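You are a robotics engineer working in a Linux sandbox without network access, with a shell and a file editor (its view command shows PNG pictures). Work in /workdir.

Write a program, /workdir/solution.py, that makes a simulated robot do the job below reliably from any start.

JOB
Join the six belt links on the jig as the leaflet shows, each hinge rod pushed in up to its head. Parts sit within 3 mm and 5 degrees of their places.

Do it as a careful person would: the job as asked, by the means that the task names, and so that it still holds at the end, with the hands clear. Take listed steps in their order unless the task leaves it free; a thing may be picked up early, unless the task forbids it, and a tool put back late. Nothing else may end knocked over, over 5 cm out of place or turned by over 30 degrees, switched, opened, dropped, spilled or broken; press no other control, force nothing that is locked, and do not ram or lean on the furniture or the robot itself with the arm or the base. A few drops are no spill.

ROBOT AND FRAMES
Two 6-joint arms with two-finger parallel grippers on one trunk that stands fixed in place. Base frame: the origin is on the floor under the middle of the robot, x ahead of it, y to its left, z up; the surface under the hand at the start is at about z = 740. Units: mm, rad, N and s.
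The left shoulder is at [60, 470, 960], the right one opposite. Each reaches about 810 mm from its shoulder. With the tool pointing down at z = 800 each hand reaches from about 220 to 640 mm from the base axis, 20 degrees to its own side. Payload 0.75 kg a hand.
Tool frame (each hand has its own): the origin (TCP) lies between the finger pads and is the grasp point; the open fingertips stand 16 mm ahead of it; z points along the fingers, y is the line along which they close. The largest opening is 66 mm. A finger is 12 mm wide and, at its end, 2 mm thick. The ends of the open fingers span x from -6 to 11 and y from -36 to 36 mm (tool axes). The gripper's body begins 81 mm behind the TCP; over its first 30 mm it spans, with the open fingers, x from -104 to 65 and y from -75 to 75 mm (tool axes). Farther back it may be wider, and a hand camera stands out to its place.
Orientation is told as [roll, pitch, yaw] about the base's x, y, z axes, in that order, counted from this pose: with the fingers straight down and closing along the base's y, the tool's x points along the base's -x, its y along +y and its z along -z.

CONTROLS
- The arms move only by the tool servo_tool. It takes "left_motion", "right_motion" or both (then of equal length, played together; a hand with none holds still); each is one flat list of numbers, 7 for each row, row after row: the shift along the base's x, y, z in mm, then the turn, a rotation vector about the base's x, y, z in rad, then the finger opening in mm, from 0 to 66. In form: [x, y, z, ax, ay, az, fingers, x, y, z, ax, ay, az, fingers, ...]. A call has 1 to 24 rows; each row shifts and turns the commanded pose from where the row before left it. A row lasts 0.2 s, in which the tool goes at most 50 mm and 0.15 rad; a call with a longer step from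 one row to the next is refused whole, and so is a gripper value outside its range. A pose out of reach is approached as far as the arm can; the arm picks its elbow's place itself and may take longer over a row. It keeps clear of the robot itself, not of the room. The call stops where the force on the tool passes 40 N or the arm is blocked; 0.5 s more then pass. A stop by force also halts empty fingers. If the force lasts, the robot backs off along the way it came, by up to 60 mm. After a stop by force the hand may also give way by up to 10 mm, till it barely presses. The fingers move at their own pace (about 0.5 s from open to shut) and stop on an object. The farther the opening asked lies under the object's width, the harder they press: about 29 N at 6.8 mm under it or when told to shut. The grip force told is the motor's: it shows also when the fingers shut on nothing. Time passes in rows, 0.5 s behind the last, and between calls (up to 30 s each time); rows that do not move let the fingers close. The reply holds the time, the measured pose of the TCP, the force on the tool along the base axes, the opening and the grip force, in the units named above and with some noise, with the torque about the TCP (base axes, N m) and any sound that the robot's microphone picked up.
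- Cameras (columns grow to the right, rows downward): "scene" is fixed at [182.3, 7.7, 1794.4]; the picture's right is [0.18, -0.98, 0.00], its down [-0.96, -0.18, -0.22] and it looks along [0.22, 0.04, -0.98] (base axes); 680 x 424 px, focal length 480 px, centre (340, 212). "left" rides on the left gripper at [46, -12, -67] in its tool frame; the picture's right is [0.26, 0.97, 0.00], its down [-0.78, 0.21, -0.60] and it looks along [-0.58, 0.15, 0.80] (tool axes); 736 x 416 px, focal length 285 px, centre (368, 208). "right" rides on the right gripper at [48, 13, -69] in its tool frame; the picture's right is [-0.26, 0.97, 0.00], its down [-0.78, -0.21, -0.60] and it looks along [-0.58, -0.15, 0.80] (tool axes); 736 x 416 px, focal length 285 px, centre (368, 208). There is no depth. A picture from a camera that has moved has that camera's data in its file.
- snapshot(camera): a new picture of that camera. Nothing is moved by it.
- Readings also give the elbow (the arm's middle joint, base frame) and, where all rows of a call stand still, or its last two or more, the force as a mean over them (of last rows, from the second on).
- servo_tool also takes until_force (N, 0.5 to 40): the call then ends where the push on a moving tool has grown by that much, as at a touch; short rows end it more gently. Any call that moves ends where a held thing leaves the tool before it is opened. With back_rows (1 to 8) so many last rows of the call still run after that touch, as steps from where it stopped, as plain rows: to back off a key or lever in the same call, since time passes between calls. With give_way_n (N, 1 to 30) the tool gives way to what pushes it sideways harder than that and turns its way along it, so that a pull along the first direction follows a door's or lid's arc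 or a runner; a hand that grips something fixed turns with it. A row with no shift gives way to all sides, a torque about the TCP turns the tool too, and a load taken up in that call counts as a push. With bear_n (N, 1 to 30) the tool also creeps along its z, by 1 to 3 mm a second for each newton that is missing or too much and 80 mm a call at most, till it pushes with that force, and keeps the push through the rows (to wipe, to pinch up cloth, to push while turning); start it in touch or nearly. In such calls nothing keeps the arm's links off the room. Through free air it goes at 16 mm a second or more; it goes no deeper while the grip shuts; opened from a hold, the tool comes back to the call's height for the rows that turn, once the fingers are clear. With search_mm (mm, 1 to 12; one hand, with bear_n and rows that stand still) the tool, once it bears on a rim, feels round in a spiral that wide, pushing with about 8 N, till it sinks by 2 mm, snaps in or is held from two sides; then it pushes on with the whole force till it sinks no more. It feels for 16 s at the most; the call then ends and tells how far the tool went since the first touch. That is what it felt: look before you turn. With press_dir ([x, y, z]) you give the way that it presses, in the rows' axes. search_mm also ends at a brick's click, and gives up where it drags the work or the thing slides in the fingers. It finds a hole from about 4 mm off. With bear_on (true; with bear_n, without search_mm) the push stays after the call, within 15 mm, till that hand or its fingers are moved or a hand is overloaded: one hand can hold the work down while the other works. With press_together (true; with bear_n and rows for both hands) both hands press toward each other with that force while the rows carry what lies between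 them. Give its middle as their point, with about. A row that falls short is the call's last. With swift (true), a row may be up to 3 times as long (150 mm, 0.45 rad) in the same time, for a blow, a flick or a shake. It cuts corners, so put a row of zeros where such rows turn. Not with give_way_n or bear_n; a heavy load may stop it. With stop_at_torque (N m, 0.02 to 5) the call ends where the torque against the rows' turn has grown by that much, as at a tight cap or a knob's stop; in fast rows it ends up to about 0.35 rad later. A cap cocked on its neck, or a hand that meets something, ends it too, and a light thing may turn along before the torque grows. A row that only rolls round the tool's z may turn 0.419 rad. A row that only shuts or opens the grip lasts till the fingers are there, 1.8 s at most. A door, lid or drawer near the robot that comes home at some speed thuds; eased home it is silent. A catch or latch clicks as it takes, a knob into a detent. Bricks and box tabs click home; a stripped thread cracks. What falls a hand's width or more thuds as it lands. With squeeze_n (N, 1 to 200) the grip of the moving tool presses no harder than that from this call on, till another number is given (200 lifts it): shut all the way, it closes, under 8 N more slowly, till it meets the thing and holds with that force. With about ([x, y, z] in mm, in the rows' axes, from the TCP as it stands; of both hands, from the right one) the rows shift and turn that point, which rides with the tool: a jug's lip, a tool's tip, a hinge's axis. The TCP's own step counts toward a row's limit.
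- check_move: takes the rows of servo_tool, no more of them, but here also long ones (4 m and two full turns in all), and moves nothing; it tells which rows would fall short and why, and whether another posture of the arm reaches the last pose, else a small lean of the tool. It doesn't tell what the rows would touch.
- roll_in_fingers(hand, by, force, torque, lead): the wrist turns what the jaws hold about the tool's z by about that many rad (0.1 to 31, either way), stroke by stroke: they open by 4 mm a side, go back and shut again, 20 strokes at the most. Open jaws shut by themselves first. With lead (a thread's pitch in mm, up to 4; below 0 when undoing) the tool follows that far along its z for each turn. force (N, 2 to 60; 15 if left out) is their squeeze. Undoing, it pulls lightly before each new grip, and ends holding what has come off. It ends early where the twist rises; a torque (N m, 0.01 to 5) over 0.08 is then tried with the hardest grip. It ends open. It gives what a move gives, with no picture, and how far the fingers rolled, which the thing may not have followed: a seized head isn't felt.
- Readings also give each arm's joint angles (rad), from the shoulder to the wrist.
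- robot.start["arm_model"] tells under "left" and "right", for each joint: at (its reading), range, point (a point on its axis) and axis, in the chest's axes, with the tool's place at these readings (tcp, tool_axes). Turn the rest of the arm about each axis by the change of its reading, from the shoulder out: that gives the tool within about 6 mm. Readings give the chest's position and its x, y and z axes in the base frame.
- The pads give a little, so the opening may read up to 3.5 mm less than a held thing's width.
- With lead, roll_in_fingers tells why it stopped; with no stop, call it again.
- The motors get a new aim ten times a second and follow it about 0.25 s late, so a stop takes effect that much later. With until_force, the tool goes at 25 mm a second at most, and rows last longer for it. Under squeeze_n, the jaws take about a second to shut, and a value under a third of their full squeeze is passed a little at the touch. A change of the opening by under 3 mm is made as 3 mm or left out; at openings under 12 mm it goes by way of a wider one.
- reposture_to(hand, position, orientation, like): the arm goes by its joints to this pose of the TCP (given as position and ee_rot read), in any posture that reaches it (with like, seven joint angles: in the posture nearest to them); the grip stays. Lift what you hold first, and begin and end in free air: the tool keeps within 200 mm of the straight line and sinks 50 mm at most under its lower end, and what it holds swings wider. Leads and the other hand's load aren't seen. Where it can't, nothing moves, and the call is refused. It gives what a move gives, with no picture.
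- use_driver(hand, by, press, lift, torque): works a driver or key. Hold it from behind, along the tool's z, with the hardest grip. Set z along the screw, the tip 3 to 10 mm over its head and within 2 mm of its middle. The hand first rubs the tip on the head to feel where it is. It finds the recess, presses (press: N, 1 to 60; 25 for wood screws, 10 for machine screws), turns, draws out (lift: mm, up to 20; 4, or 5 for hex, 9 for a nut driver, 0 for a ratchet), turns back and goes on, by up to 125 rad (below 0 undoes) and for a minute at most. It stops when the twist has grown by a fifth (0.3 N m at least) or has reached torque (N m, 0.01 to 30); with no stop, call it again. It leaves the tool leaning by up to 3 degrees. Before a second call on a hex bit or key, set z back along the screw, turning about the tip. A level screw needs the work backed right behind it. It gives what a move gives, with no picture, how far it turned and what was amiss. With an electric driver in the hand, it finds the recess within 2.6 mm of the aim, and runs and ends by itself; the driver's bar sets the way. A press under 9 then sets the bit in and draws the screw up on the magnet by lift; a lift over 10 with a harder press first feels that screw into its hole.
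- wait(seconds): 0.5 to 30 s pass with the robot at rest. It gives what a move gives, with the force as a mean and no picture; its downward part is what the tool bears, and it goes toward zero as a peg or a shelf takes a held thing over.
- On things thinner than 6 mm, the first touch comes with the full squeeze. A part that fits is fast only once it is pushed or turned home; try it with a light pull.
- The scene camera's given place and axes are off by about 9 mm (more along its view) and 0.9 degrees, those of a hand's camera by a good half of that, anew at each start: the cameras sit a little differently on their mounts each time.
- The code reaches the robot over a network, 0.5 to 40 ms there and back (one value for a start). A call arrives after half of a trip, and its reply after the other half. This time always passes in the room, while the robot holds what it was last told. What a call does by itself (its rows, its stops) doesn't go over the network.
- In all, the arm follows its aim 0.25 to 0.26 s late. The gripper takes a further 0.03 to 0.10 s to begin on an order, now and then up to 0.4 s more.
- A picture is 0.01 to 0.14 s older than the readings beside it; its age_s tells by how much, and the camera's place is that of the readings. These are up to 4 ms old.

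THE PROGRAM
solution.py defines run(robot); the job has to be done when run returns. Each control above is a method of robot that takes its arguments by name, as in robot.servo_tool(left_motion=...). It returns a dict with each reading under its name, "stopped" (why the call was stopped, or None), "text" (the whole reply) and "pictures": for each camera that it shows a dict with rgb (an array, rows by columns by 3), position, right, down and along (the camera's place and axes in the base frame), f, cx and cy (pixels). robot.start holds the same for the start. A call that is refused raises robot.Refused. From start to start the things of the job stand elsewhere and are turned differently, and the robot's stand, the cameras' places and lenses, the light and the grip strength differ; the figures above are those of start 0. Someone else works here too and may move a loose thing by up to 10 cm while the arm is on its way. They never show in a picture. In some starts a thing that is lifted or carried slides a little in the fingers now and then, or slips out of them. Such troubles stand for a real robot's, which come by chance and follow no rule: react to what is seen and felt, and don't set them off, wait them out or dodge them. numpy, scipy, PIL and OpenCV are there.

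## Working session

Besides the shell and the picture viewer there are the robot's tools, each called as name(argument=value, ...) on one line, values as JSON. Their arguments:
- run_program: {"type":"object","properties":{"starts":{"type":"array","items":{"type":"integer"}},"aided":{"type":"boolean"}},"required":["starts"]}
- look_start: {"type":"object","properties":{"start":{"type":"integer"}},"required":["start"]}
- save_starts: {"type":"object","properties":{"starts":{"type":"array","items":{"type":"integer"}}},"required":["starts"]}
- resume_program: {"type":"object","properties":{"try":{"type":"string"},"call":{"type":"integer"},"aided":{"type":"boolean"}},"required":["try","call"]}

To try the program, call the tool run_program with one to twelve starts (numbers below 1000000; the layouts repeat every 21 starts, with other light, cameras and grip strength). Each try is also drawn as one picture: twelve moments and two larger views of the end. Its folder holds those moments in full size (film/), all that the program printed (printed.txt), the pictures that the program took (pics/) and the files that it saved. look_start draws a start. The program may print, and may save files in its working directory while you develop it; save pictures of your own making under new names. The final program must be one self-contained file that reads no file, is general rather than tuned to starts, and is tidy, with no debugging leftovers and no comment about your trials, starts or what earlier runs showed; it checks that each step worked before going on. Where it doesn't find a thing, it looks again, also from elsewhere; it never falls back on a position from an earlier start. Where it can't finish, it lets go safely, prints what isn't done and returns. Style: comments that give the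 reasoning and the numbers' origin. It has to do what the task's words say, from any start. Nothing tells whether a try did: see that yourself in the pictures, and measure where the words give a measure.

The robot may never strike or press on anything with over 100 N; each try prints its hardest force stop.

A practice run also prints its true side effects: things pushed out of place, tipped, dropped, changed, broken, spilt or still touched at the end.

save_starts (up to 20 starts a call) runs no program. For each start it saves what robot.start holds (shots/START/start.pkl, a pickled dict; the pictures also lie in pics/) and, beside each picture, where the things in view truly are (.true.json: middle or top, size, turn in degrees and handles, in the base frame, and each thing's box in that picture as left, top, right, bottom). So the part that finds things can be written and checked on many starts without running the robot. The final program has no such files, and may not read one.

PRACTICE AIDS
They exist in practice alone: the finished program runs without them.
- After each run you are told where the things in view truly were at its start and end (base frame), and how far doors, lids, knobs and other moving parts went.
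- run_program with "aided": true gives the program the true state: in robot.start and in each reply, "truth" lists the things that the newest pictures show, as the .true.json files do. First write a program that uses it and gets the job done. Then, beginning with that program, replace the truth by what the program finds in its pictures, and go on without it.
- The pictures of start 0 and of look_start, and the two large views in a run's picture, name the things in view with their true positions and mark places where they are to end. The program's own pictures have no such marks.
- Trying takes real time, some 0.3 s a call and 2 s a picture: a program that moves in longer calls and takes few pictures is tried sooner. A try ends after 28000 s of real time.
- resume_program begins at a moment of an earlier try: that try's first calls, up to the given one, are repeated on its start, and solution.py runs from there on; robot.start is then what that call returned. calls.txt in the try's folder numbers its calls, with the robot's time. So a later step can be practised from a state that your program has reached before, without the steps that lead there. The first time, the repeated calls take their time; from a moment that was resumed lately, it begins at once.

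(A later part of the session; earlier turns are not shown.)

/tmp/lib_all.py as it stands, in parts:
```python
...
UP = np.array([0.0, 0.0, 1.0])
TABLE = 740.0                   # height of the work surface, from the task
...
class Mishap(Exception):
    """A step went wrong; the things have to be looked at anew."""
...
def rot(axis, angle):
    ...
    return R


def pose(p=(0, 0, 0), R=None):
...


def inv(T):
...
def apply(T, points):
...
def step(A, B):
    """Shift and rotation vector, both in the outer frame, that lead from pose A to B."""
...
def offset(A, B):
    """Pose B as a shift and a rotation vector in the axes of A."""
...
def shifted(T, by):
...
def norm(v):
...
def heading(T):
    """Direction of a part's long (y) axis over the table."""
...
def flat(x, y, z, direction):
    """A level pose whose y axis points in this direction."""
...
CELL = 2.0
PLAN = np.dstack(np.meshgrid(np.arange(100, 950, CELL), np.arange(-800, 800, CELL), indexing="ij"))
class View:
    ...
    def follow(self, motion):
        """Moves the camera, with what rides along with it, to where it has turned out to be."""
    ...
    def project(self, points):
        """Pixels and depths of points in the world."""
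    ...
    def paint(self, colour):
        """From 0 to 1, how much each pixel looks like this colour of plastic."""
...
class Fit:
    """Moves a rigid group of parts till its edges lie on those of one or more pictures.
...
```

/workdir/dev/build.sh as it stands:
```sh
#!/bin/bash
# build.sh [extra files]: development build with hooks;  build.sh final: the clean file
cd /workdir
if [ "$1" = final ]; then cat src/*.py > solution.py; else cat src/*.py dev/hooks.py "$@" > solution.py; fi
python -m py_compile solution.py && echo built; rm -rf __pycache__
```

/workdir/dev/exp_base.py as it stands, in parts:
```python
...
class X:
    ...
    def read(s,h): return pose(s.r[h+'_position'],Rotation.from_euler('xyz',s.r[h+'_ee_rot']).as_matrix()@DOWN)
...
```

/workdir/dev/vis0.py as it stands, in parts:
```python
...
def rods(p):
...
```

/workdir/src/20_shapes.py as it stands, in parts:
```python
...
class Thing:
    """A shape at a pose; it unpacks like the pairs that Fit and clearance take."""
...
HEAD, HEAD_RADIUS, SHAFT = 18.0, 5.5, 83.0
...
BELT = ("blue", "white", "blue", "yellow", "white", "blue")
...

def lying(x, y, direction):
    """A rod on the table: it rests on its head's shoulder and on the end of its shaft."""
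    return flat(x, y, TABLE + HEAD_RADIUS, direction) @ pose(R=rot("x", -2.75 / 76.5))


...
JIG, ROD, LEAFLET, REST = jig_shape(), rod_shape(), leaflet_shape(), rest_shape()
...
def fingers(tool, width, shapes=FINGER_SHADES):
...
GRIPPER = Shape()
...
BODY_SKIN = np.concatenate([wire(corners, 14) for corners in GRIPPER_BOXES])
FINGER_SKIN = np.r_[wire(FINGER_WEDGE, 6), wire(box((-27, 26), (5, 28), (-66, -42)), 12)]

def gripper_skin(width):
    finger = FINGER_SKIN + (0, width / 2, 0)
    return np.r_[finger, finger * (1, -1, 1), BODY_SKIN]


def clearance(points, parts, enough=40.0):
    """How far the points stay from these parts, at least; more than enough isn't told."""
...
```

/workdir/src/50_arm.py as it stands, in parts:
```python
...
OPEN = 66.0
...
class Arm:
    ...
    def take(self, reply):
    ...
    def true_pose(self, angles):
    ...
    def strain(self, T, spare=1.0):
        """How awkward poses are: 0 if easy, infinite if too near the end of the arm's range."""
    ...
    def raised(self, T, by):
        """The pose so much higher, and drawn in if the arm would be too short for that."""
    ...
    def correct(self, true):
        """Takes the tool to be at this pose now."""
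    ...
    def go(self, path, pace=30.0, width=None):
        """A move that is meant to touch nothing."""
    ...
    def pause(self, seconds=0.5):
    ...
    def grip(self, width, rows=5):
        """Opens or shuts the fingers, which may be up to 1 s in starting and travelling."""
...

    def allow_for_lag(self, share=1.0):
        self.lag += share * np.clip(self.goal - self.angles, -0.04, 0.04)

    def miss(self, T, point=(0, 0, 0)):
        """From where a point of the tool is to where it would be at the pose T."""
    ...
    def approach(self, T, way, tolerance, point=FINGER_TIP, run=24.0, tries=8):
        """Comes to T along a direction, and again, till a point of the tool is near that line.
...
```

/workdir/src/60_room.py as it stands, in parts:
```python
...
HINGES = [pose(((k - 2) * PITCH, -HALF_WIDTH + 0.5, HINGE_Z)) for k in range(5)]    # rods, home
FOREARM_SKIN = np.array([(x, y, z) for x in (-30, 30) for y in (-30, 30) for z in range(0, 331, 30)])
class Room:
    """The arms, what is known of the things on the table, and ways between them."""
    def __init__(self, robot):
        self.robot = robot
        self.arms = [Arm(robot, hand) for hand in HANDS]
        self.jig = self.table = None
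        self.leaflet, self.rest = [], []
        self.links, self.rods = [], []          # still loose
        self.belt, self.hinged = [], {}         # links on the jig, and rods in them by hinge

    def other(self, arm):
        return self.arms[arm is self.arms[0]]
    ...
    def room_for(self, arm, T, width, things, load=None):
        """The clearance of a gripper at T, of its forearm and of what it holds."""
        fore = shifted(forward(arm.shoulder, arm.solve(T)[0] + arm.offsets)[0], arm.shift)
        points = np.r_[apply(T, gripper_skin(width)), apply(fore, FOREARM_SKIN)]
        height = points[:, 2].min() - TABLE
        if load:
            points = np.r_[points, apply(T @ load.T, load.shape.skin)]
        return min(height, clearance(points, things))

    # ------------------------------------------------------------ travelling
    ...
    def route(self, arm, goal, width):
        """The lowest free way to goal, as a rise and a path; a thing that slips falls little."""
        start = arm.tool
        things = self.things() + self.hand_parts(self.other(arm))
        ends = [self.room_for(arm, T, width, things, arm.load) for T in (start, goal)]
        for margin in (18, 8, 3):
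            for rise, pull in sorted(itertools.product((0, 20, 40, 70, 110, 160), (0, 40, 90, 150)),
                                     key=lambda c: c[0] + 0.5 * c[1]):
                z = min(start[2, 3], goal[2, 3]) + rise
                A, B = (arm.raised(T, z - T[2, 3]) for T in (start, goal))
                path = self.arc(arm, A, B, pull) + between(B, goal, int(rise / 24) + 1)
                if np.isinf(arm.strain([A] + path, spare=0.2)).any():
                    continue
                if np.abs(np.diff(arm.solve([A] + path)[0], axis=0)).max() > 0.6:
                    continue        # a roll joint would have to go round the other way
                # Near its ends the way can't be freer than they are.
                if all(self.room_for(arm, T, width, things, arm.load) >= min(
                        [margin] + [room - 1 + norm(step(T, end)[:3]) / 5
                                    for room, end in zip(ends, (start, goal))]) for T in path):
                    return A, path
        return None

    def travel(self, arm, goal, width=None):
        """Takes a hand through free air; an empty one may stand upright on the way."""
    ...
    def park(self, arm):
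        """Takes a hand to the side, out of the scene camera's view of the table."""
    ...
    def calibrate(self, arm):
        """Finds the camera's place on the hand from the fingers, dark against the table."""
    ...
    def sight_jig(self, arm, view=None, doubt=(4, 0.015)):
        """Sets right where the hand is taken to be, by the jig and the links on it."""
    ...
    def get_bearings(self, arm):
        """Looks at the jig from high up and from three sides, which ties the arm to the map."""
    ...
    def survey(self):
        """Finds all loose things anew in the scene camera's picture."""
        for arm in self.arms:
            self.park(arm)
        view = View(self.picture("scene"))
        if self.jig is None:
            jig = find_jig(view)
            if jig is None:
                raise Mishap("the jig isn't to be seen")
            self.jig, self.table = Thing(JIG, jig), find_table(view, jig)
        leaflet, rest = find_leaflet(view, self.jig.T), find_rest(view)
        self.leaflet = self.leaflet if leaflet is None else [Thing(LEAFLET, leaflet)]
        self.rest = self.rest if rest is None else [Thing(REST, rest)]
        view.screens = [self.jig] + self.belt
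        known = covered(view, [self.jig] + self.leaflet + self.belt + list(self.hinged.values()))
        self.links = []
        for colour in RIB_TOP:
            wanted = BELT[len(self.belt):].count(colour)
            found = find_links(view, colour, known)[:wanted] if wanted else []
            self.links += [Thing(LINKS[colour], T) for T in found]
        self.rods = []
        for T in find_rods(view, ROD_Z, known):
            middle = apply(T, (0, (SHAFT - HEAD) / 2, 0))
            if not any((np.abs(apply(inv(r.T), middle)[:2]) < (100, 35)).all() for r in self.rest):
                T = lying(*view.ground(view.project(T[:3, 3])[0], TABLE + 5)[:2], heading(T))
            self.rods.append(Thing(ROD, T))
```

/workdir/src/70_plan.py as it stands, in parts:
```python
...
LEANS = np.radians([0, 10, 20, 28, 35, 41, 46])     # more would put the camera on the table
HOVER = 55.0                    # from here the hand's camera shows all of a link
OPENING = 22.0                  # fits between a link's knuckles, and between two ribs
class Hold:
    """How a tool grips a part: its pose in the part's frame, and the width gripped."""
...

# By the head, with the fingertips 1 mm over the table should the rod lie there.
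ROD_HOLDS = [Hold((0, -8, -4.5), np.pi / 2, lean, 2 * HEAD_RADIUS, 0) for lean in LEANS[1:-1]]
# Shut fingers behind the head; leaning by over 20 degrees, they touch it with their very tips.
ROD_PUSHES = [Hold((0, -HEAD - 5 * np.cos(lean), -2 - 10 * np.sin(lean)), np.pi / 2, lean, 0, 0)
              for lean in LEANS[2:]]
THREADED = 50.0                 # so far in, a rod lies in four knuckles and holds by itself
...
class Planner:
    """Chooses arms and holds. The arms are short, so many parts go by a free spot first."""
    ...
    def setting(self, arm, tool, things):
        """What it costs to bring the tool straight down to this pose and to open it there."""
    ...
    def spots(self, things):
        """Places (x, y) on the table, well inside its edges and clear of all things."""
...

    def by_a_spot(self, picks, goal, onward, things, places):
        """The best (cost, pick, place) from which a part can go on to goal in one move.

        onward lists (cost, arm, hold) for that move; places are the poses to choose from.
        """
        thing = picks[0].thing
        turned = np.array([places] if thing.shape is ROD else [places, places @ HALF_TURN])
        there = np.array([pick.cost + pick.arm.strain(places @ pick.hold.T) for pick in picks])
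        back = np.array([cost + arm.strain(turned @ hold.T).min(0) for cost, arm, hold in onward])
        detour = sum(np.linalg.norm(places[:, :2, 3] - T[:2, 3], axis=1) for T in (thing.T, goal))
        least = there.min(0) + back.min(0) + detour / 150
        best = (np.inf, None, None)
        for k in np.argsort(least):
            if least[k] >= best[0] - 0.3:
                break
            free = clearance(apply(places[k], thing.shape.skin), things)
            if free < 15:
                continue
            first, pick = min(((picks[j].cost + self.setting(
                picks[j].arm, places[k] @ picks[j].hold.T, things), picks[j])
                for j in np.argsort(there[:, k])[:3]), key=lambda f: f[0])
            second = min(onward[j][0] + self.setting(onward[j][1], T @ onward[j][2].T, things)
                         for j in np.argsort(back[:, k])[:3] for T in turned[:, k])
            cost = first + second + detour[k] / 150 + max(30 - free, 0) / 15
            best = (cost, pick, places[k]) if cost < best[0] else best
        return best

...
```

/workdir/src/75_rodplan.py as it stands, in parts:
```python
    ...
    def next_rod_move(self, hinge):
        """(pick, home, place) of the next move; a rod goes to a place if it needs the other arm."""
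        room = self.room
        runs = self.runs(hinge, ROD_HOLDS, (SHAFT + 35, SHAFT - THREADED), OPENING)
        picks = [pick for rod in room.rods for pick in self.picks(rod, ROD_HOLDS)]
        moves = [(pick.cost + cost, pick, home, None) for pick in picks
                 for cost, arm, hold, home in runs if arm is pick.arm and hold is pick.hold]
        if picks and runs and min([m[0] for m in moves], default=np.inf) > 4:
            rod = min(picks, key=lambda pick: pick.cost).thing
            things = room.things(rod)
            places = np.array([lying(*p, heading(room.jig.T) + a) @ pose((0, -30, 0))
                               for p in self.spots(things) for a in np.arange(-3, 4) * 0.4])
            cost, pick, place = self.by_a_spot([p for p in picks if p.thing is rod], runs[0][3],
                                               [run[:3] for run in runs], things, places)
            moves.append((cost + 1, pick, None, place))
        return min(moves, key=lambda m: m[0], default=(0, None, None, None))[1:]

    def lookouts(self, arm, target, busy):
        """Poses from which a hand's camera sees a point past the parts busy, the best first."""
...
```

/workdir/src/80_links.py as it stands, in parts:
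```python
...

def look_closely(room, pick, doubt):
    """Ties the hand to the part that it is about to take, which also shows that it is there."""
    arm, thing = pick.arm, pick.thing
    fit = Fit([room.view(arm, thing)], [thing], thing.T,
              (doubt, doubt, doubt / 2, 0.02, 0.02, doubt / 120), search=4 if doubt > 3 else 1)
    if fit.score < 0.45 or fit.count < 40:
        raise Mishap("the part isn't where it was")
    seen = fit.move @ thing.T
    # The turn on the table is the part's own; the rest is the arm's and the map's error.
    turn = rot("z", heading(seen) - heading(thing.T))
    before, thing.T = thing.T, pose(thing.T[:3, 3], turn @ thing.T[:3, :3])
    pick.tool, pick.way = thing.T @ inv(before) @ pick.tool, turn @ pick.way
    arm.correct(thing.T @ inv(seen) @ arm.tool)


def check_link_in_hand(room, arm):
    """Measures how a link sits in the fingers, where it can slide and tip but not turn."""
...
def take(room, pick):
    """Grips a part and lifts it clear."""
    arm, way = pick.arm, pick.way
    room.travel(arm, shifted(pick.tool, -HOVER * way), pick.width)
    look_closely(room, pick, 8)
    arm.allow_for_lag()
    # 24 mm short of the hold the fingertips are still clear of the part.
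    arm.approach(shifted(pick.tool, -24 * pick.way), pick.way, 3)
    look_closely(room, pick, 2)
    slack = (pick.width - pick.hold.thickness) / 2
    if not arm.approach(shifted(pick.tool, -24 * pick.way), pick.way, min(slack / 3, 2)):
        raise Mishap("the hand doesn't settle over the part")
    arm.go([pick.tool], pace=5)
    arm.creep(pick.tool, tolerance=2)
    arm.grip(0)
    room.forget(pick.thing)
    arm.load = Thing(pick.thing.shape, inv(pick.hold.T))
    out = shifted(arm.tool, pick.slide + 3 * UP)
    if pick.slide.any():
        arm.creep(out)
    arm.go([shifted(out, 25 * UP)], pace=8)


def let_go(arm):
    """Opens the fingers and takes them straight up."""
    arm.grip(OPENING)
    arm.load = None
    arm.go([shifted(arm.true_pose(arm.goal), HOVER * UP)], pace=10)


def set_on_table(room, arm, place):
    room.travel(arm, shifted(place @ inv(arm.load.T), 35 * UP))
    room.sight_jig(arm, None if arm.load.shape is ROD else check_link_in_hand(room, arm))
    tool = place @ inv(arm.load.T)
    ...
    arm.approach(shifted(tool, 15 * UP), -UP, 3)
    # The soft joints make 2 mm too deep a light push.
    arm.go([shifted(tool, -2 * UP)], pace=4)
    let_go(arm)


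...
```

View /workdir/my/a.png

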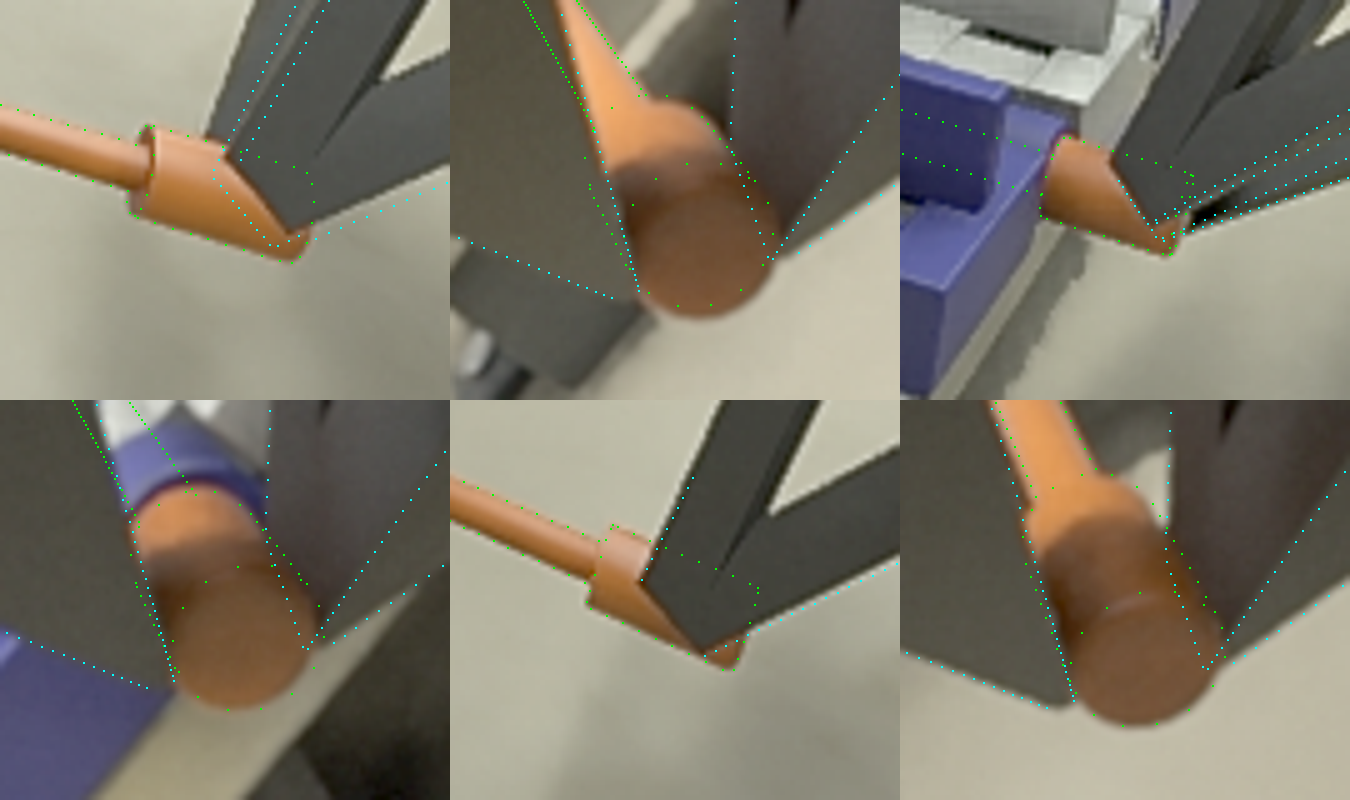

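```bash
cd /workdir; python - <<'E'
import re
def sub(f,a,b,c=1):
    s=open(f).read(); assert a in s,(f,a); open(f,'w').write(s.replace(a,b) if c==0 else s.replace(a,b,c))
sub('src/70_plan.py','''# By the head, with the fingertips 1 mm over the table should the rod lie there.
ROD_HOLDS = [Hold((0, -8, -4.5), np.pi / 2, lean, 2 * HEAD_RADIUS, 0) for lean in LEANS[1:-1]]
''','''# By the head, 3 mm behind its shoulder: deep, or with the fingertips 1 mm over the table.
ROD_HOLDS = [Hold((0, -3 - 5 * np.cos(lean), z), np.pi / 2, lean, 2 * HEAD_RADIUS, cost)
             for lean in LEANS[1:-1] for z, cost in ((-5 - 5 * np.sin(lean), 0), (-4.5, 0.5 + lean))]
''')
sub('src/60_room.py','''        points = np.r_[apply(T, gripper_skin(width)), apply(fore, FOREARM_SKIN)]
        height = points[:, 2].min() - TABLE
        if load:
            points = np.r_[points, apply(T @ load.T, load.shape.skin)]
        return min(height, clearance(points, things))
''','''        body = np.r_[apply(T, BODY_SKIN), apply(fore, FOREARM_SKIN)]
        tips = apply(T, finger_skin(width))
        if tips[:, 2].min() < TABLE:        # short of that, the fingers may graze the table
            return 0.0
        held = apply(T @ load.T, load.shape.skin) if load else np.zeros((0, 3))
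        return min(body[:, 2].min() - TABLE, clearance(np.r_[body, tips, held], things))

    def inland(self, point):
        """How far a point lies inside the table's edges."""
        cell = np.clip((point[:2] - PLAN[0, 0]) / CELL, 0, np.array(self.table.shape) - 1)
        return self.table[tuple(cell.astype(int))]
''')
sub('src/20_shapes.py','''def gripper_skin(width):
    finger = FINGER_SKIN + (0, width / 2, 0)
    return np.r_[finger, finger * (1, -1, 1), BODY_SKIN]
''','''def finger_skin(width):
    finger = FINGER_SKIN + (0, width / 2, 0)
    return np.r_[finger, finger * (1, -1, 1)]
''')
sub('src/60_room.py','''                # Near its ends the way can't be freer than they are.
''','''                if arm.load and min(self.inland((T @ arm.load.T)[:3, 3]) for T in path) < min(
                        60, *(self.inland((T @ arm.load.T)[:3, 3]) - 10 for T in (start, goal))):
                    continue        # what slips must not fall off the table
                # Near its ends the way can't be freer than they are.
''')
sub('src/60_room.py','''        self.belt, self.hinged = [], {}         # links on the jig, and rods in them by hinge
''','''        self.belt, self.hinged = [], {}         # links on the jig, and rods in them by hinge
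        self.closed = set()                     # hinges whose rod was seen to be home
''')
sub('src/60_room.py','''            self.rods.append(Thing(ROD, T))
''','''            else:
                T = T if not self.rods or self.rods[0].T[:3, 1] @ T[:3, 1] > -0.9 else T @ END_FOR_END
            self.rods.append(Thing(ROD, T))
''')
sub('src/20_shapes.py','''def lying(x''','''END_FOR_END = pose((0, SHAFT - HEAD, 0), rot("z", np.pi))


def lying(x''')
sub('src/80_links.py','''def look_closely(room, pick, doubt):
    """Ties the hand to the part that it is about to take, which also shows that it is there."""
    arm, thing = pick.arm, pick.thing
    fit = Fit([room.view(arm, thing)], [thing], thing.T,
              (doubt, doubt, doubt / 2, 0.02, 0.02, doubt / 120), search=4 if doubt > 3 else 1)
    if fit.score < 0.45 or fit.count < 40:
        raise Mishap("the part isn't where it was")
    seen = fit.move @ thing.T
''','''def look_closely(room, pick, doubt, earlier=None):
    """Ties the hand to the part that it is about to take, which also shows that it is there.

    An earlier view, from farther off, makes the part's distance surer.
    """
    arm, thing = pick.arm, pick.thing
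    view = room.view(arm, thing)
    sigma = (doubt, doubt, doubt / 2, 0.02, 1e-6 if thing.shape is ROD else 0.02, doubt / 120)
    fit = Fit([view], [thing], thing.T, sigma, search=4 if doubt > 3 else 1)
    if fit.score < 0.45 or fit.count < 40:
        raise Mishap("the part isn't where it was")
    seen = fit.move @ thing.T
    if earlier:
        both = Fit([view, earlier], [(thing.shape, seen)], seen, sigma)
        seen = both.move @ seen if both.score > fit.score - 0.1 else seen
''')
sub('src/80_links.py','''    arm.correct(thing.T @ inv(seen) @ arm.tool)
''','''    arm.correct(thing.T @ inv(seen) @ arm.tool)
    view.follow(thing.T @ inv(seen))
    return view
''')
sub('src/80_links.py',"    look_closely(room, pick, 8)\n","    view = look_closely(room, pick, 8)\n")
sub('src/80_links.py',"    look_closely(room, pick, 2)\n","    look_closely(room, pick, 2, view)\n")
sub('src/80_links.py','''    arm.go([shifted(out, 25 * UP)], pace=8)
''','''    arm.go([arm.raised(out, 25)], pace=8)
    if not arm.holds(pick.hold.thickness):
        raise Mishap("the fingers have missed the part")
''')
sub('src/80_links.py',"    arm.go([shifted(arm.true_pose(arm.goal), HOVER * UP)], pace=10)","    arm.go([arm.raised(arm.true_pose(arm.goal), HOVER)], pace=10)")
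sub('src/50_arm.py','''    def allow_for_lag(''','''    def holds(self, thickness):
        """The pads give, so the opening may read 3.5 mm under the width of what is held."""
        return max(thickness - 3.5, 2) < self.opening < thickness + 1.5

    def allow_for_lag(''')
s=open('src/75_rodplan.py').read()
s=s.replace('''            cost, pick, place = self.by_a_spot([p for p in picks if p.thing is rod], runs[0][3],
                                               [run[:3] for run in runs], things, places)
''','''            cost, pick, place = self.by_a_spot([p for p in picks if p.thing is rod], runs[0][3],
                                               [run[:3] for run in runs], things, places)
''')
open('src/75_rodplan.py','w').write(s)
sub('src/70_plan.py','''        there = np.array([pick.cost + pick.arm.strain(places @ pick.hold.T) for pick in picks])
''','''        picks, onward = ([way for way in ways if apply(places[0] @ hold(way).T, FINGER_SKIN)[
            :, 2].min() > TABLE] for ways, hold in ((picks, lambda p: p.hold), (onward, lambda o: o[2])))
        if not picks or not onward:
            return np.inf, None, None
        there = np.array([pick.cost + pick.arm.strain(places @ pick.hold.T) for pick in picks])
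''')
E
cat > src/85_rods.py <<'E'
# ---------------------------------------------------------------- rods

POINT = np.array([0.0, SHAFT, 0.0])


def drawn_out(home, back):
    return home @ pose((0, -back, 0))


def post_watcher(room, planner, watcher, home, busy=()):
    """Brings a hand to where its camera sees the mouth of a hinge, clear of the parts busy."""
    for T in planner.lookouts(watcher, apply(home, (0, -25, 0)), list(busy))[:3]:
        room.travel(watcher, T, OPEN)
        if room.sight_jig(watcher):
            return
    raise Mishap("the hinge can't be watched")


def check_rod_in_hand(room, arm, loose=1.0):
    """Measures the held rod with both cameras; its own sees it only between the fingers."""
    own = room.view(arm)
    room.sight_jig(arm, own, (0.7, 0.003))
    views = [room.view(room.other(arm)), own]
    if not room.sight_jig(room.other(arm), views[0], (1, 0.005)):
        raise Mishap("the belt has been disturbed")
    held = arm.tool @ arm.load.T
    for view in views:
        view.screens += [room.jig] + room.belt
    for wider in (loose, 3):
        # Between the pads it can slide and tip, but hardly turn aside.
        fit = Fit(views, [(ROD, held)], held @ pose((0, -HEAD / 2, 0)),
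                  wider * np.array((0.7, 2.5, 1.5, 0.04, 1e-6, 0.012)), search=3)
        if fit.score > 0.55 and fit.count > 30:
            arm.load.T = inv(arm.tool) @ fit.move @ held
            return
    raise Mishap("the rod isn't in the fingers")


def start_rod(room, arm, home):
    """Lines the rod up and puts its point into the first knuckle; tells whether it went in.

    The point finds the countersunk hole from 2.7 mm off.
    """
    def tool(back):
        return drawn_out(home, back) @ inv(arm.load.T)

    for tolerance in (1.5, 0.7, 0.7, 0.7, 0.7):
        arm.approach(tool(SHAFT + 6), home[:3, 1], tolerance, apply(arm.load.T, POINT))
        check_rod_in_hand(room, arm)
        off = offset(drawn_out(home, 6), arm.tool @ arm.load.T @ pose(POINT))
        if norm(off[[0, 2]]) < 1 and norm(off[[3, 5]]) < 0.025:
            break
    arm.go([tool(SHAFT - 9)], pace=3)
    check_rod_in_hand(room, arm)
    off = offset(home, arm.tool @ arm.load.T @ pose(POINT))
    if off[1] > 5 and norm(off[[0, 2]]) < 2:
        return True
    arm.go([shifted(arm.true_pose(arm.goal), -30 * home[:3, 1])], pace=6)
    return False


def thread(room, planner, arm, hinge, home):
    """Puts the held rod into a hinge, as far as the hand can take it, and lets go."""
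    def tool(back):
        return drawn_out(home, back) @ inv(arm.load.T)

    busy = [(GRIPPER, T) for T in (tool(SHAFT + 30), tool(60), tool(0), arm.tool,
                                   shifted(tool(SHAFT + 30), 40 * UP))]
    post_watcher(room, planner, room.other(arm), home, busy + fingers(tool(SHAFT + 30), OPENING))
    # On the hinge's axis the fingers hide most of the belt from their camera; not so higher up.
    room.travel(arm, arm.raised(tool(SHAFT + 30), 40))
    room.sight_jig(arm)
    room.travel(arm, tool(SHAFT + 30))
    arm.allow_for_lag()
    check_rod_in_hand(room, arm, loose=2)
    if not any(start_rod(room, arm, home) for _ in range(3)):
        raise Mishap("the rod doesn't go into its hinge")
    room.hinged[hinge] = rod = Thing(ROD, drawn_out(home, SHAFT - 9))
    try:
        for back in (SHAFT - 22, SHAFT - 36, SHAFT - THREADED, 20, 8, 0):
            if back < SHAFT - THREADED and (np.isinf(arm.strain(tool(back - 4), spare=0.3))
                                            or room.room_for(arm, tool(back), arm.opening,
                                                             room.things(rod)) < 0.5):
                break
            # The soft joints make 3 mm too far a push of some 5 N on the head.
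            arm.go([tool(back or -3)], pace=3)
            rod.T = drawn_out(home, back)
            if norm(arm.miss(tool(back), arm.load.T[:3, 3])) > 5:
                break
    finally:
        arm.grip(OPENING)
        arm.load = None
        arm.go([shifted(arm.true_pose(arm.goal), -30 * home[:3, 1] + 10 * UP)], pace=8)
    check_hinge(room, room.other(arm), hinge)


def check_hinge(room, watcher, hinge):
    """Notes whether a rod is in this hinge, and how far it stands out."""
    home = room.jig.T @ HINGES[hinge]
    view = room.view(watcher, room.hinged[hinge])
    if not room.sight_jig(watcher, view, (1, 0.005)):
        raise Mishap("the belt has been disturbed")
    view.screens += [room.jig] + room.belt
    best = (0, None)
    for back in range(0, 80, 13):
        T = drawn_out(home, back)
        fit = Fit([view], [(ROD, T)], T @ pose((0, back, 0)), (0.5, 6, 0.5, 0.03, 1e-6, 0.03), 1)
        head = view.project(apply(fit.move @ T, [(0, y, 0) for y in (-15, -9, -3)]))[0]
        u, v = np.clip(head, 0, view.size - 1).astype(int).T
        # A part of the shaft fits anywhere, so the more of the rod is explained, the better.
        if view.paint("orange")[v, u].mean() > 0.4 and fit.count * (fit.score - 0.5) > best[0]:
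            best = (fit.count * (fit.score - 0.5), fit.move @ T)
    if best[1] is None:
        del room.hinged[hinge]
        raise Mishap("the rod has fallen out of its hinge")
    room.hinged[hinge].T = best[1]
    if offset(home, best[1])[1] > -1.2:
        room.closed.add(hinge)


def push_home(room, planner, hinge):
    """Pushes a rod that stands out with the shut fingertips, and looks at it again."""
    rod = room.hinged[hinge]
    back = max(-offset(room.jig.T @ HINGES[hinge], rod.T)[1], 0)
    runs = planner.runs(hinge, ROD_PUSHES, (back + 35, 0), 0)
    if not runs:
        raise Mishap("no hand reaches the rod's head")
    _, arm, hold, home = runs[0]
    tools = [drawn_out(home, b) @ hold.T for b in (back + 35, back, 0)]
    post_watcher(room, planner, room.other(arm), home,
                 [(GRIPPER, T) for T in tools + [shifted(tools[0], 40 * UP)]])
    check_hinge(room, room.other(arm), hinge)
    if hinge in room.closed:
        return
    back = max(-offset(home, rod.T)[1], 0)
    room.travel(arm, arm.raised(drawn_out(home, back + 35) @ hold.T, 40), 0)
    if not room.sight_jig(arm):
        raise Mishap("the belt doesn't show from before it")
    room.travel(arm, drawn_out(home, back + 35) @ hold.T)
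    arm.allow_for_lag()
    arm.approach(drawn_out(home, back + 8) @ hold.T, home[:3, 1], 1.2)
    arm.go([drawn_out(home, -5) @ hold.T], pace=3)
    rod.T = home
    arm.go([drawn_out(home, 35) @ hold.T], pace=8, width=0)
    check_hinge(room, room.other(arm), hinge)


def move_a_rod(room, planner):
    hinge = min(set(range(len(HINGES))) - room.closed)
    if hinge in room.hinged:
        return push_home(room, planner, hinge)
    pick, home, place = planner.next_rod_move(hinge)
    if pick is None:
        raise Mishap("no rod is to be had")
    planner.failed.append(pick.tool)
    take(room, pick)
    planner.failed.pop()
    if place is None:
        thread(room, planner, pick.arm, hinge, home)
    else:
        set_on_table(room, pick.arm, place)


E
cat > src/95_run.py <<'E'
# ---------------------------------------------------------------- the job

def free_the_hands(room, planner):
    """After a mishap: sets down what a hand still holds, and takes the fingers up."""
    for arm in room.arms:
        arm.pause()
        if arm.load and arm.opening > 2:
            for place in planner.places_for(arm)[:3]:
                try:
                    set_on_table(room, arm, place)
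                    break
                except Mishap as mishap:
                    print(mishap)
        if arm.load or arm.width < OPEN:
            let_go(arm)


def run(robot):
    room = Room(robot)
    planner = Planner(room)
    for arm in room.arms:
        room.calibrate(arm)
    room.survey()
    for arm in room.arms:
        room.get_bearings(arm)
        room.park(arm)
    work(room, planner)


def work(room, planner):
    mishaps = 0
    while len(room.closed) < len(HINGES) and mishaps < 5:
        try:
            room.survey()
            (move_a_link if len(room.belt) < len(BELT) else move_a_rod)(room, planner)
        except Mishap as mishap:
            print(mishap)
            mishaps += 1
            if "askew" in str(mishap):
                return
            free_the_hands(room, planner)
    room.survey()
    print("links", len(room.belt), "rods", len(room.closed))
E
python - <<'E'
def sub(f,a,b,c=1):
    s=open(f).read(); assert a in s,(f,a); open(f,'w').write(s.replace(a,b,c))
sub('/workdir/src/70_plan.py','''    def by_a_spot(self''','''    def places_for(self, arm):
        """Where a hand can set down what it holds, the easiest first."""
        things, held = self.room.things(), arm.tool @ arm.load.T
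        turns = heading(held) + np.array((0, -0.5, 0.5, -1, 1))
        places = [lying(*p, a) if arm.load.shape is ROD else flat(*p, TABLE, a)
                  for p in self.spots(things) for a in turns]
        costs = [arm.strain(shifted(T @ inv(arm.load.T), 5 * UP)) + norm(step(held, T)[:2]) / 100
                 for T in places]
        found = []
        for k in np.argsort(costs):
            if len(found) < 3 and clearance(apply(places[k], arm.load.shape.skin), things) > 20:
                if self.setting(arm, shifted(places[k] @ inv(arm.load.T), 5 * UP), things) < 4:
                    found.append(places[k])
        return found

    def by_a_spot(self''')
sub('/workdir/src/80_links.py','''    # The soft joints make 2 mm too deep a light push.
''','''    # The soft joints make 2 mm too deep a light push; a deep hold lets a rod fall the rest.
    tool = shifted(tool, UP * max(TABLE - apply(tool, finger_skin(arm.opening))[:, 2].min(), 0))
''')
E
export OMP_NUM_THREADS=1 OPENBLAS_NUM_THREADS=1
(timeout 550 python dev/rodplan_test.py 3 5 9 > /tmp/p1.txt 2>&1 &) ; timeout 550 python dev/rodplan_test.py 10 17 0 > /tmp/p2.txt 2>&1; sleep 10; cat /tmp/p1.txt /tmp/p2.txt
```

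```text
3: | R0.8 l41 r14 d220 pl0.0 | R1.2 l10 r14 d220 pl0.0 | R1.5 l10 r0 d260 pr0.0 | R2.2 l10 r0 d260 pr0.0 | R2.8 l10 r0 d260 pr0.0 2s
5: | R0.7 l20 >[-150, -64] | L0.2 l18 r0 d260 pl0.0 | R1.2 l41 r40 d220 pl0.0 | R1.6 l20 r29 d220 pl0.0 | R1.6 l10 r29 d220 pl0.4 | R2.2 l10 r14 d220 pr0.1 2s
9: | L1.1 l20 r0 d260 pl0.4 | L1.2 l28 r0 d260 pl0.1 | R0.6 l28 r40 d220 pl0.0 | R0.2 l20 r29 d220 pl0.0 | R0.5 l20 r14 d220 pl0.0 4s
10: | R1.1 l20 >[-155, -53] | L0.1 l18 r0 d260 pl0.0 | R0.7 l41 r40 d220 pl0.0 | R0.9 l20 r29 d220 pl0.0 | R1.1 l41 r0 d260 pl0.3 | R1.2 l28 r0 d260 pr0.0 5s
/workdir/dev/rodplan_test.py:16: RuntimeWarning: invalid value encountered in arccos
  out+=f' r{np.degrees(np.arccos(home[2,2])):.0f}'+(f' d{norm((L[0]@room.other(a).mount)[:3,3]-tg):.0f}' if L else ' NOLOOK')+(f' p{pu[0][1].hand[0]}{pu[0][0]:.1f}' if pu else ' NOPUSH')
17: | R0.3 l10 >[-122, -141] | L0.1 l18 rnan d260 pl0.1 | R0.6 l41 r40 d220 pl0.0 | R0.3 l10 r29 d220 pl0.0 | R0.9 l28 r14 d220 pl0.0 | R0.9 l20 rnan d260 pl0.0 5s
0: | R0.3 l41 r40 d190 pl0.0 | R0.2 l35 r29 d220 pl0.0 | R0.5 l28 r14 d220 pl0.0 | R0.3 l28 r0 d260 pl0.0 | R1.0 l28 r0 d260 pr0.0 4s
```

```bash
cd /workdir; dev/build.sh
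```

```text
built
```

run_program(starts=[5,10,7,1,2,19])

```text
start 5: the program ran to its end; ended at 513 s after 233 calls; force stops 0; side effects: none; picture: runs/014_start5/film.png
truly, at the start (base frame, mm): blue belt link middle [479.0, -19.0, 754.0], turned 102.0 degrees; white flight link middle [384.0, 222.0, 765.0], turned 152.0 degrees; blue belt link middle [391.0, 361.0, 754.0], turned 116.0 degrees; yellow marker link middle [509.0, 540.0, 754.0], turned 60.0 degrees; white flight link middle [559.0, 340.0, 765.0], turned 113.0 degrees; blue belt link middle [746.0, 387.0, 754.0], turned -14.0 degrees; hinge rod middle [470.0, -218.0, 769.0], turned -76.0 degrees; hinge rod middle [479.0, -257.0, 769.0], turned -76.0 degrees; hinge rod middle [489.0, -296.0, 769.0], turned -76.0 degrees; hinge rod middle [498.0, -335.0, 769.0], turned -76.0 degrees; hinge rod middle [507.0, -374.0, 769.0], turned -76.0 degrees; notched rod rest middle [498.0, -294.0, 755.0], turned -76.0 degrees
truly, at the end (base frame, mm): blue belt link middle [580.0, 85.0, 799.0], turned -90.0 degrees; white flight link middle [384.0, 222.0, 765.0], turned 152.0 degrees; blue belt link middle [580.0, 185.0, 799.0], turned -90.0 degrees; yellow marker link middle [580.0, 35.0, 799.0], turned 90.0 degrees; white flight link middle [580.0, 135.0, 810.0], turned 90.0 degrees; blue belt link middle [746.0, 387.0, 754.0], turned -14.0 degrees; hinge rod middle [470.0, -218.0, 769.0], turned -76.0 degrees; hinge rod middle [479.0, -257.0, 769.0], turned -76.0 degrees; hinge rod middle [489.0, -296.0, 769.0], turned -76.0 degrees; hinge rod middle [498.0, -335.0, 769.0], turned -76.0 degrees; hinge rod middle [507.0, -374.0, 769.0], turned -76.0 degrees; leaflet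 middle [773.0, 90.0, 873.0], turned -80.0 degrees; notched rod rest middle [498.0, -294.0, 755.0], turned -76.0 degrees
the link lies askew on the jig

start 10: the program ran to its end; ended at 168 s after 74 calls; force stops 0; side effects: none; picture: runs/014_start10/film.png
truly, at the start (base frame, mm): blue belt link middle [438.0, 260.0, 754.0], turned 76.0 degrees; white flight link middle [515.0, 421.0, 765.0], turned 127.0 degrees; blue belt link middle [510.0, 69.0, 754.0], turned 10.0 degrees; yellow marker link middle [379.0, 500.0, 754.0], turned 166.0 degrees; white flight link middle [372.0, 59.0, 765.0], turned 18.0 degrees; blue belt link middle [636.0, 535.0, 754.0], turned -134.0 degrees; hinge rod middle [366.0, -89.0, 769.0], turned -78.0 degrees; hinge rod middle [375.0, -128.0, 769.0], turned -78.0 degrees; hinge rod middle [383.0, -168.0, 769.0], turned -78.0 degrees; hinge rod middle [391.0, -207.0, 769.0], turned -78.0 degrees; hinge rod middle [399.0, -246.0, 769.0], turned -78.0 degrees; notched rod rest middle [392.0, -166.0, 755.0], turned -78.0 degrees
truly, at the end (base frame, mm): blue belt link middle [580.0, 185.0, 799.0], turned 90.0 degrees; white flight link middle [515.0, 421.0, 765.0], turned 127.0 degrees; blue belt link middle [510.0, 69.0, 754.0], turned 10.0 degrees; yellow marker link middle [379.0, 500.0, 754.0], turned 166.0 degrees; white flight link middle [372.0, 59.0, 765.0], turned 18.0 degrees; blue belt link middle [636.0, 535.0, 754.0], turned -134.0 degrees; hinge rod middle [366.0, -89.0, 769.0], turned -78.0 degrees; hinge rod middle [375.0, -128.0, 769.0], turned -78.0 degrees; hinge rod middle [383.0, -168.0, 769.0], turned -78.0 degrees; hinge rod middle [391.0, -207.0, 769.0], turned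 -78.0 degrees; hinge rod middle [399.0, -246.0, 769.0], turned -78.0 degrees; leaflet middle [790.0, 163.0, 873.0], turned -75.0 degrees; notched rod rest middle [392.0, -166.0, 755.0], turned -78.0 degrees
the link lies askew on the jig

start 7: the program ran to its end; ended at 1263 s after 613 calls; force stops 0; side effects: none; picture: runs/014_start7/film.png
truly, at the start (base frame, mm): blue belt link middle [627.0, 282.0, 754.0], turned 41.0 degrees; white flight link middle [659.0, 72.0, 765.0], turned 147.0 degrees; blue belt link middle [406.0, 12.0, 754.0], turned 125.0 degrees; yellow marker link middle [455.0, 141.0, 754.0], turned -51.0 degrees; white flight link middle [641.0, -188.0, 765.0], turned -32.0 degrees; blue belt link middle [514.0, 317.0, 754.0], turned 7.0 degrees; hinge rod middle [344.0, -288.0, 769.0], turned -54.0 degrees; hinge rod middle [367.0, -320.0, 769.0], turned -54.0 degrees; hinge rod middle [391.0, -352.0, 769.0], turned -54.0 degrees; hinge rod middle [414.0, -385.0, 769.0], turned -54.0 degrees; hinge rod middle [438.0, -417.0, 769.0], turned -54.0 degrees; notched rod rest middle [398.0, -347.0, 755.0], turned -54.0 degrees
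truly, at the end (base frame, mm): blue belt link middle [530.0, -215.0, 799.0], turned 90.0 degrees; white flight link middle [530.0, -165.0, 810.0], turned 90.0 degrees; blue belt link middle [530.0, 35.0, 799.0], turned 90.0 degrees; yellow marker link middle [530.0, -115.0, 799.0], turned -90.0 degrees; white flight link middle [530.0, -15.0, 810.0], turned -90.0 degrees; blue belt link middle [530.0, -65.0, 799.0], turned -90.0 degrees; hinge rod middle [344.0, -286.0, 769.0], turned -55.0 degrees; hinge rod middle [367.0, -319.0, 769.0], turned -54.0 degrees; hinge rod middle [520.0, -90.0, 791.0], turned -90.0 degrees; hinge rod middle [522.0, -40.0, 791.0], turned -90.0 degrees; hinge rod middle [522.0, 10.0, 791.0], turned -90.0 degrees
no rod is to be had
no rod is to be had
no rod is to be had
no rod is to be had
no rod is to be had
links 6 rods 3

start 1: the program ran to its end; ended at 1527 s after 761 calls; force stops 0; side effects: none; picture: runs/014_start1/film.png
truly, at the start (base frame, mm): blue belt link middle [520.0, 430.0, 754.0], turned 131.0 degrees; white flight link middle [559.0, 37.0, 765.0], turned -114.0 degrees; blue belt link middle [559.0, -65.0, 754.0], turned -94.0 degrees; yellow marker link middle [334.0, 396.0, 754.0], turned 43.0 degrees; white flight link middle [397.0, -15.0, 765.0], turned 159.0 degrees; blue belt link middle [523.0, 211.0, 754.0], turned -78.0 degrees; hinge rod middle [425.0, -278.0, 769.0], turned -122.0 degrees; hinge rod middle [404.0, -312.0, 769.0], turned -122.0 degrees; hinge rod middle [383.0, -346.0, 769.0], turned -122.0 degrees; hinge rod middle [362.0, -380.0, 769.0], turned -122.0 degrees; hinge rod middle [341.0, -414.0, 769.0], turned -122.0 degrees; notched rod rest middle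 [391.0, -351.0, 755.0], turned -122.0 degrees
truly, at the end (base frame, mm): blue belt link middle [480.0, -165.0, 799.0], turned 90.0 degrees; white flight link middle [480.0, -115.0, 810.0], turned 90.0 degrees; blue belt link middle [480.0, -15.0, 799.0], turned -90.0 degrees; yellow marker link middle [480.0, -65.0, 799.0], turned -90.0 degrees; white flight link middle [480.0, 35.0, 810.0], turned -89.0 degrees; blue belt link middle [480.0, 85.0, 799.0], turned -90.0 degrees; hinge rod middle [450.0, -140.0, 792.0], turned -90.0 degrees; hinge rod middle [471.0, -90.0, 791.0], turned -90.0 degrees; hinge rod middle [471.0, -40.0, 791.0], turned -90.0 degrees; hinge rod middle [470.0, 10.0, 791.0], turned -90.0 degrees; hinge rod middle [471.0, 60.0, 791.0], turned -89.0 degrees
the hinge can't be watched
the hinge can't be watched
the hinge can't be watched
the hinge can't be watched
the hinge can't be watched
links 6 rods 4

start 2: the program ran to its end; ended at 7609 s after 3467 calls; force stops 0; side effects: none; picture: runs/014_start2/film.png
truly, at the start (base frame, mm): blue belt link middle [359.0, -63.0, 754.0], turned -32.0 degrees; white flight link middle [397.0, 333.0, 765.0], turned 174.0 degrees; blue belt link middle [518.0, 17.0, 754.0], turned -83.0 degrees; yellow marker link middle [359.0, 206.0, 754.0], turned -14.0 degrees; white flight link middle [542.0, 264.0, 765.0], turned 148.0 degrees; blue belt link middle [522.0, 379.0, 754.0], turned 71.0 degrees; hinge rod middle [454.0, -224.0, 769.0], turned -118.0 degrees; hinge rod middle [436.0, -259.0, 769.0], turned -118.0 degrees; hinge rod middle [417.0, -295.0, 769.0], turned -118.0 degrees; hinge rod middle [399.0, -330.0, 769.0], turned -118.0 degrees; hinge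 rod middle [380.0, -365.0, 769.0], turned -118.0 degrees; notched rod rest middle [426.0, -299.0, 755.0], turned -118.0 degrees; leaflet middle [715.0, 70.0, 873.0], turned -93.0 degrees
truly, at the end (base frame, mm): blue belt link middle [430.0, -115.0, 799.0], turned -90.0 degrees; white flight link middle [430.0, -65.0, 810.0], turned 90.0 degrees; blue belt link middle [430.0, 35.0, 799.0], turned -89.0 degrees; yellow marker link middle [430.0, -15.0, 799.0], turned 90.0 degrees; white flight link middle [430.0, 85.0, 810.0], turned 90.0 degrees; blue belt link middle [430.0, 135.0, 799.0], turned 90.0 degrees; hinge rod middle [421.0, 60.0, 791.0], turned -90.0 degrees; hinge rod middle [422.0, 110.0, 791.0], turned -90.0 degrees; hinge rod middle [422.0, 10.0, 791.0], turned -89.0 degrees; hinge rod middle [422.0, -40.0, 791.0], turned -90.0 degrees; hinge rod middle [411.0, -90.0, 791.0], turned -90.0 degrees
the right arm stopped: out of reach
the right arm stopped: out of reach
the right arm stopped: out of reach
the right arm stopped: out of reach
the hinge can't be watched
the hinge can't be watched
the hinge can't be watched
the hinge can't be watched
links 6 rods 4

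start 19: the program ran to its end; ended at 1416 s after 678 calls; force stops 0; side effects: none; picture: runs/014_start19/film.png
truly, at the start (base frame, mm): blue belt link middle [370.0, 213.0, 754.0], turned -175.0 degrees; white flight link middle [433.0, 356.0, 765.0], turned 112.0 degrees; blue belt link middle [333.0, 25.0, 754.0], turned -8.0 degrees; yellow marker link middle [330.0, 523.0, 754.0], turned -119.0 degrees; white flight link middle [617.0, 268.0, 765.0], turned 176.0 degrees; blue belt link middle [646.0, 367.0, 754.0], turned 99.0 degrees; hinge rod middle [402.0, -306.0, 769.0], turned -53.0 degrees; hinge rod middle [427.0, -338.0, 769.0], turned -53.0 degrees; hinge rod middle [451.0, -370.0, 769.0], turned -53.0 degrees; hinge rod middle [475.0, -401.0, 769.0], turned -53.0 degrees; hinge rod middle [499.0, -433.0, 769.0], turned -53.0 degrees; notched rod rest middle [458.0, -364.0, 755.0], turned -53.0 degrees
truly, at the end (base frame, mm): blue belt link middle [480.0, 135.0, 799.0], turned 90.0 degrees; white flight link middle [480.0, 86.0, 810.0], turned -90.0 degrees; blue belt link middle [480.0, 36.0, 799.0], turned 90.0 degrees; yellow marker link middle [480.0, -15.0, 799.0], turned 91.0 degrees; white flight link middle [480.0, -65.0, 810.0], turned -90.0 degrees; blue belt link middle [480.0, -115.0, 799.0], turned 90.0 degrees; hinge rod middle [459.0, -40.0, 791.0], turned -89.0 degrees; hinge rod middle [424.0, -335.0, 769.0], turned -53.0 degrees; hinge rod middle [471.0, 60.0, 791.0], turned -90.0 degrees; hinge rod middle [471.0, 10.0, 791.0], turned -90.0 degrees
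the left arm stopped: stopped in row 9 (left hand): the held thing left the tool; the commanded pose is now the measured one
the left arm stopped: stopped in row 4 (left hand): the held thing left the tool; the commanded pose is now the measured one
the left arm stopped: stopped in row 4 (left hand): the held thing left the tool; the commanded pose is now the measured one
the hinge can't be watched
the hinge can't be watched
links 6 rods 3
```

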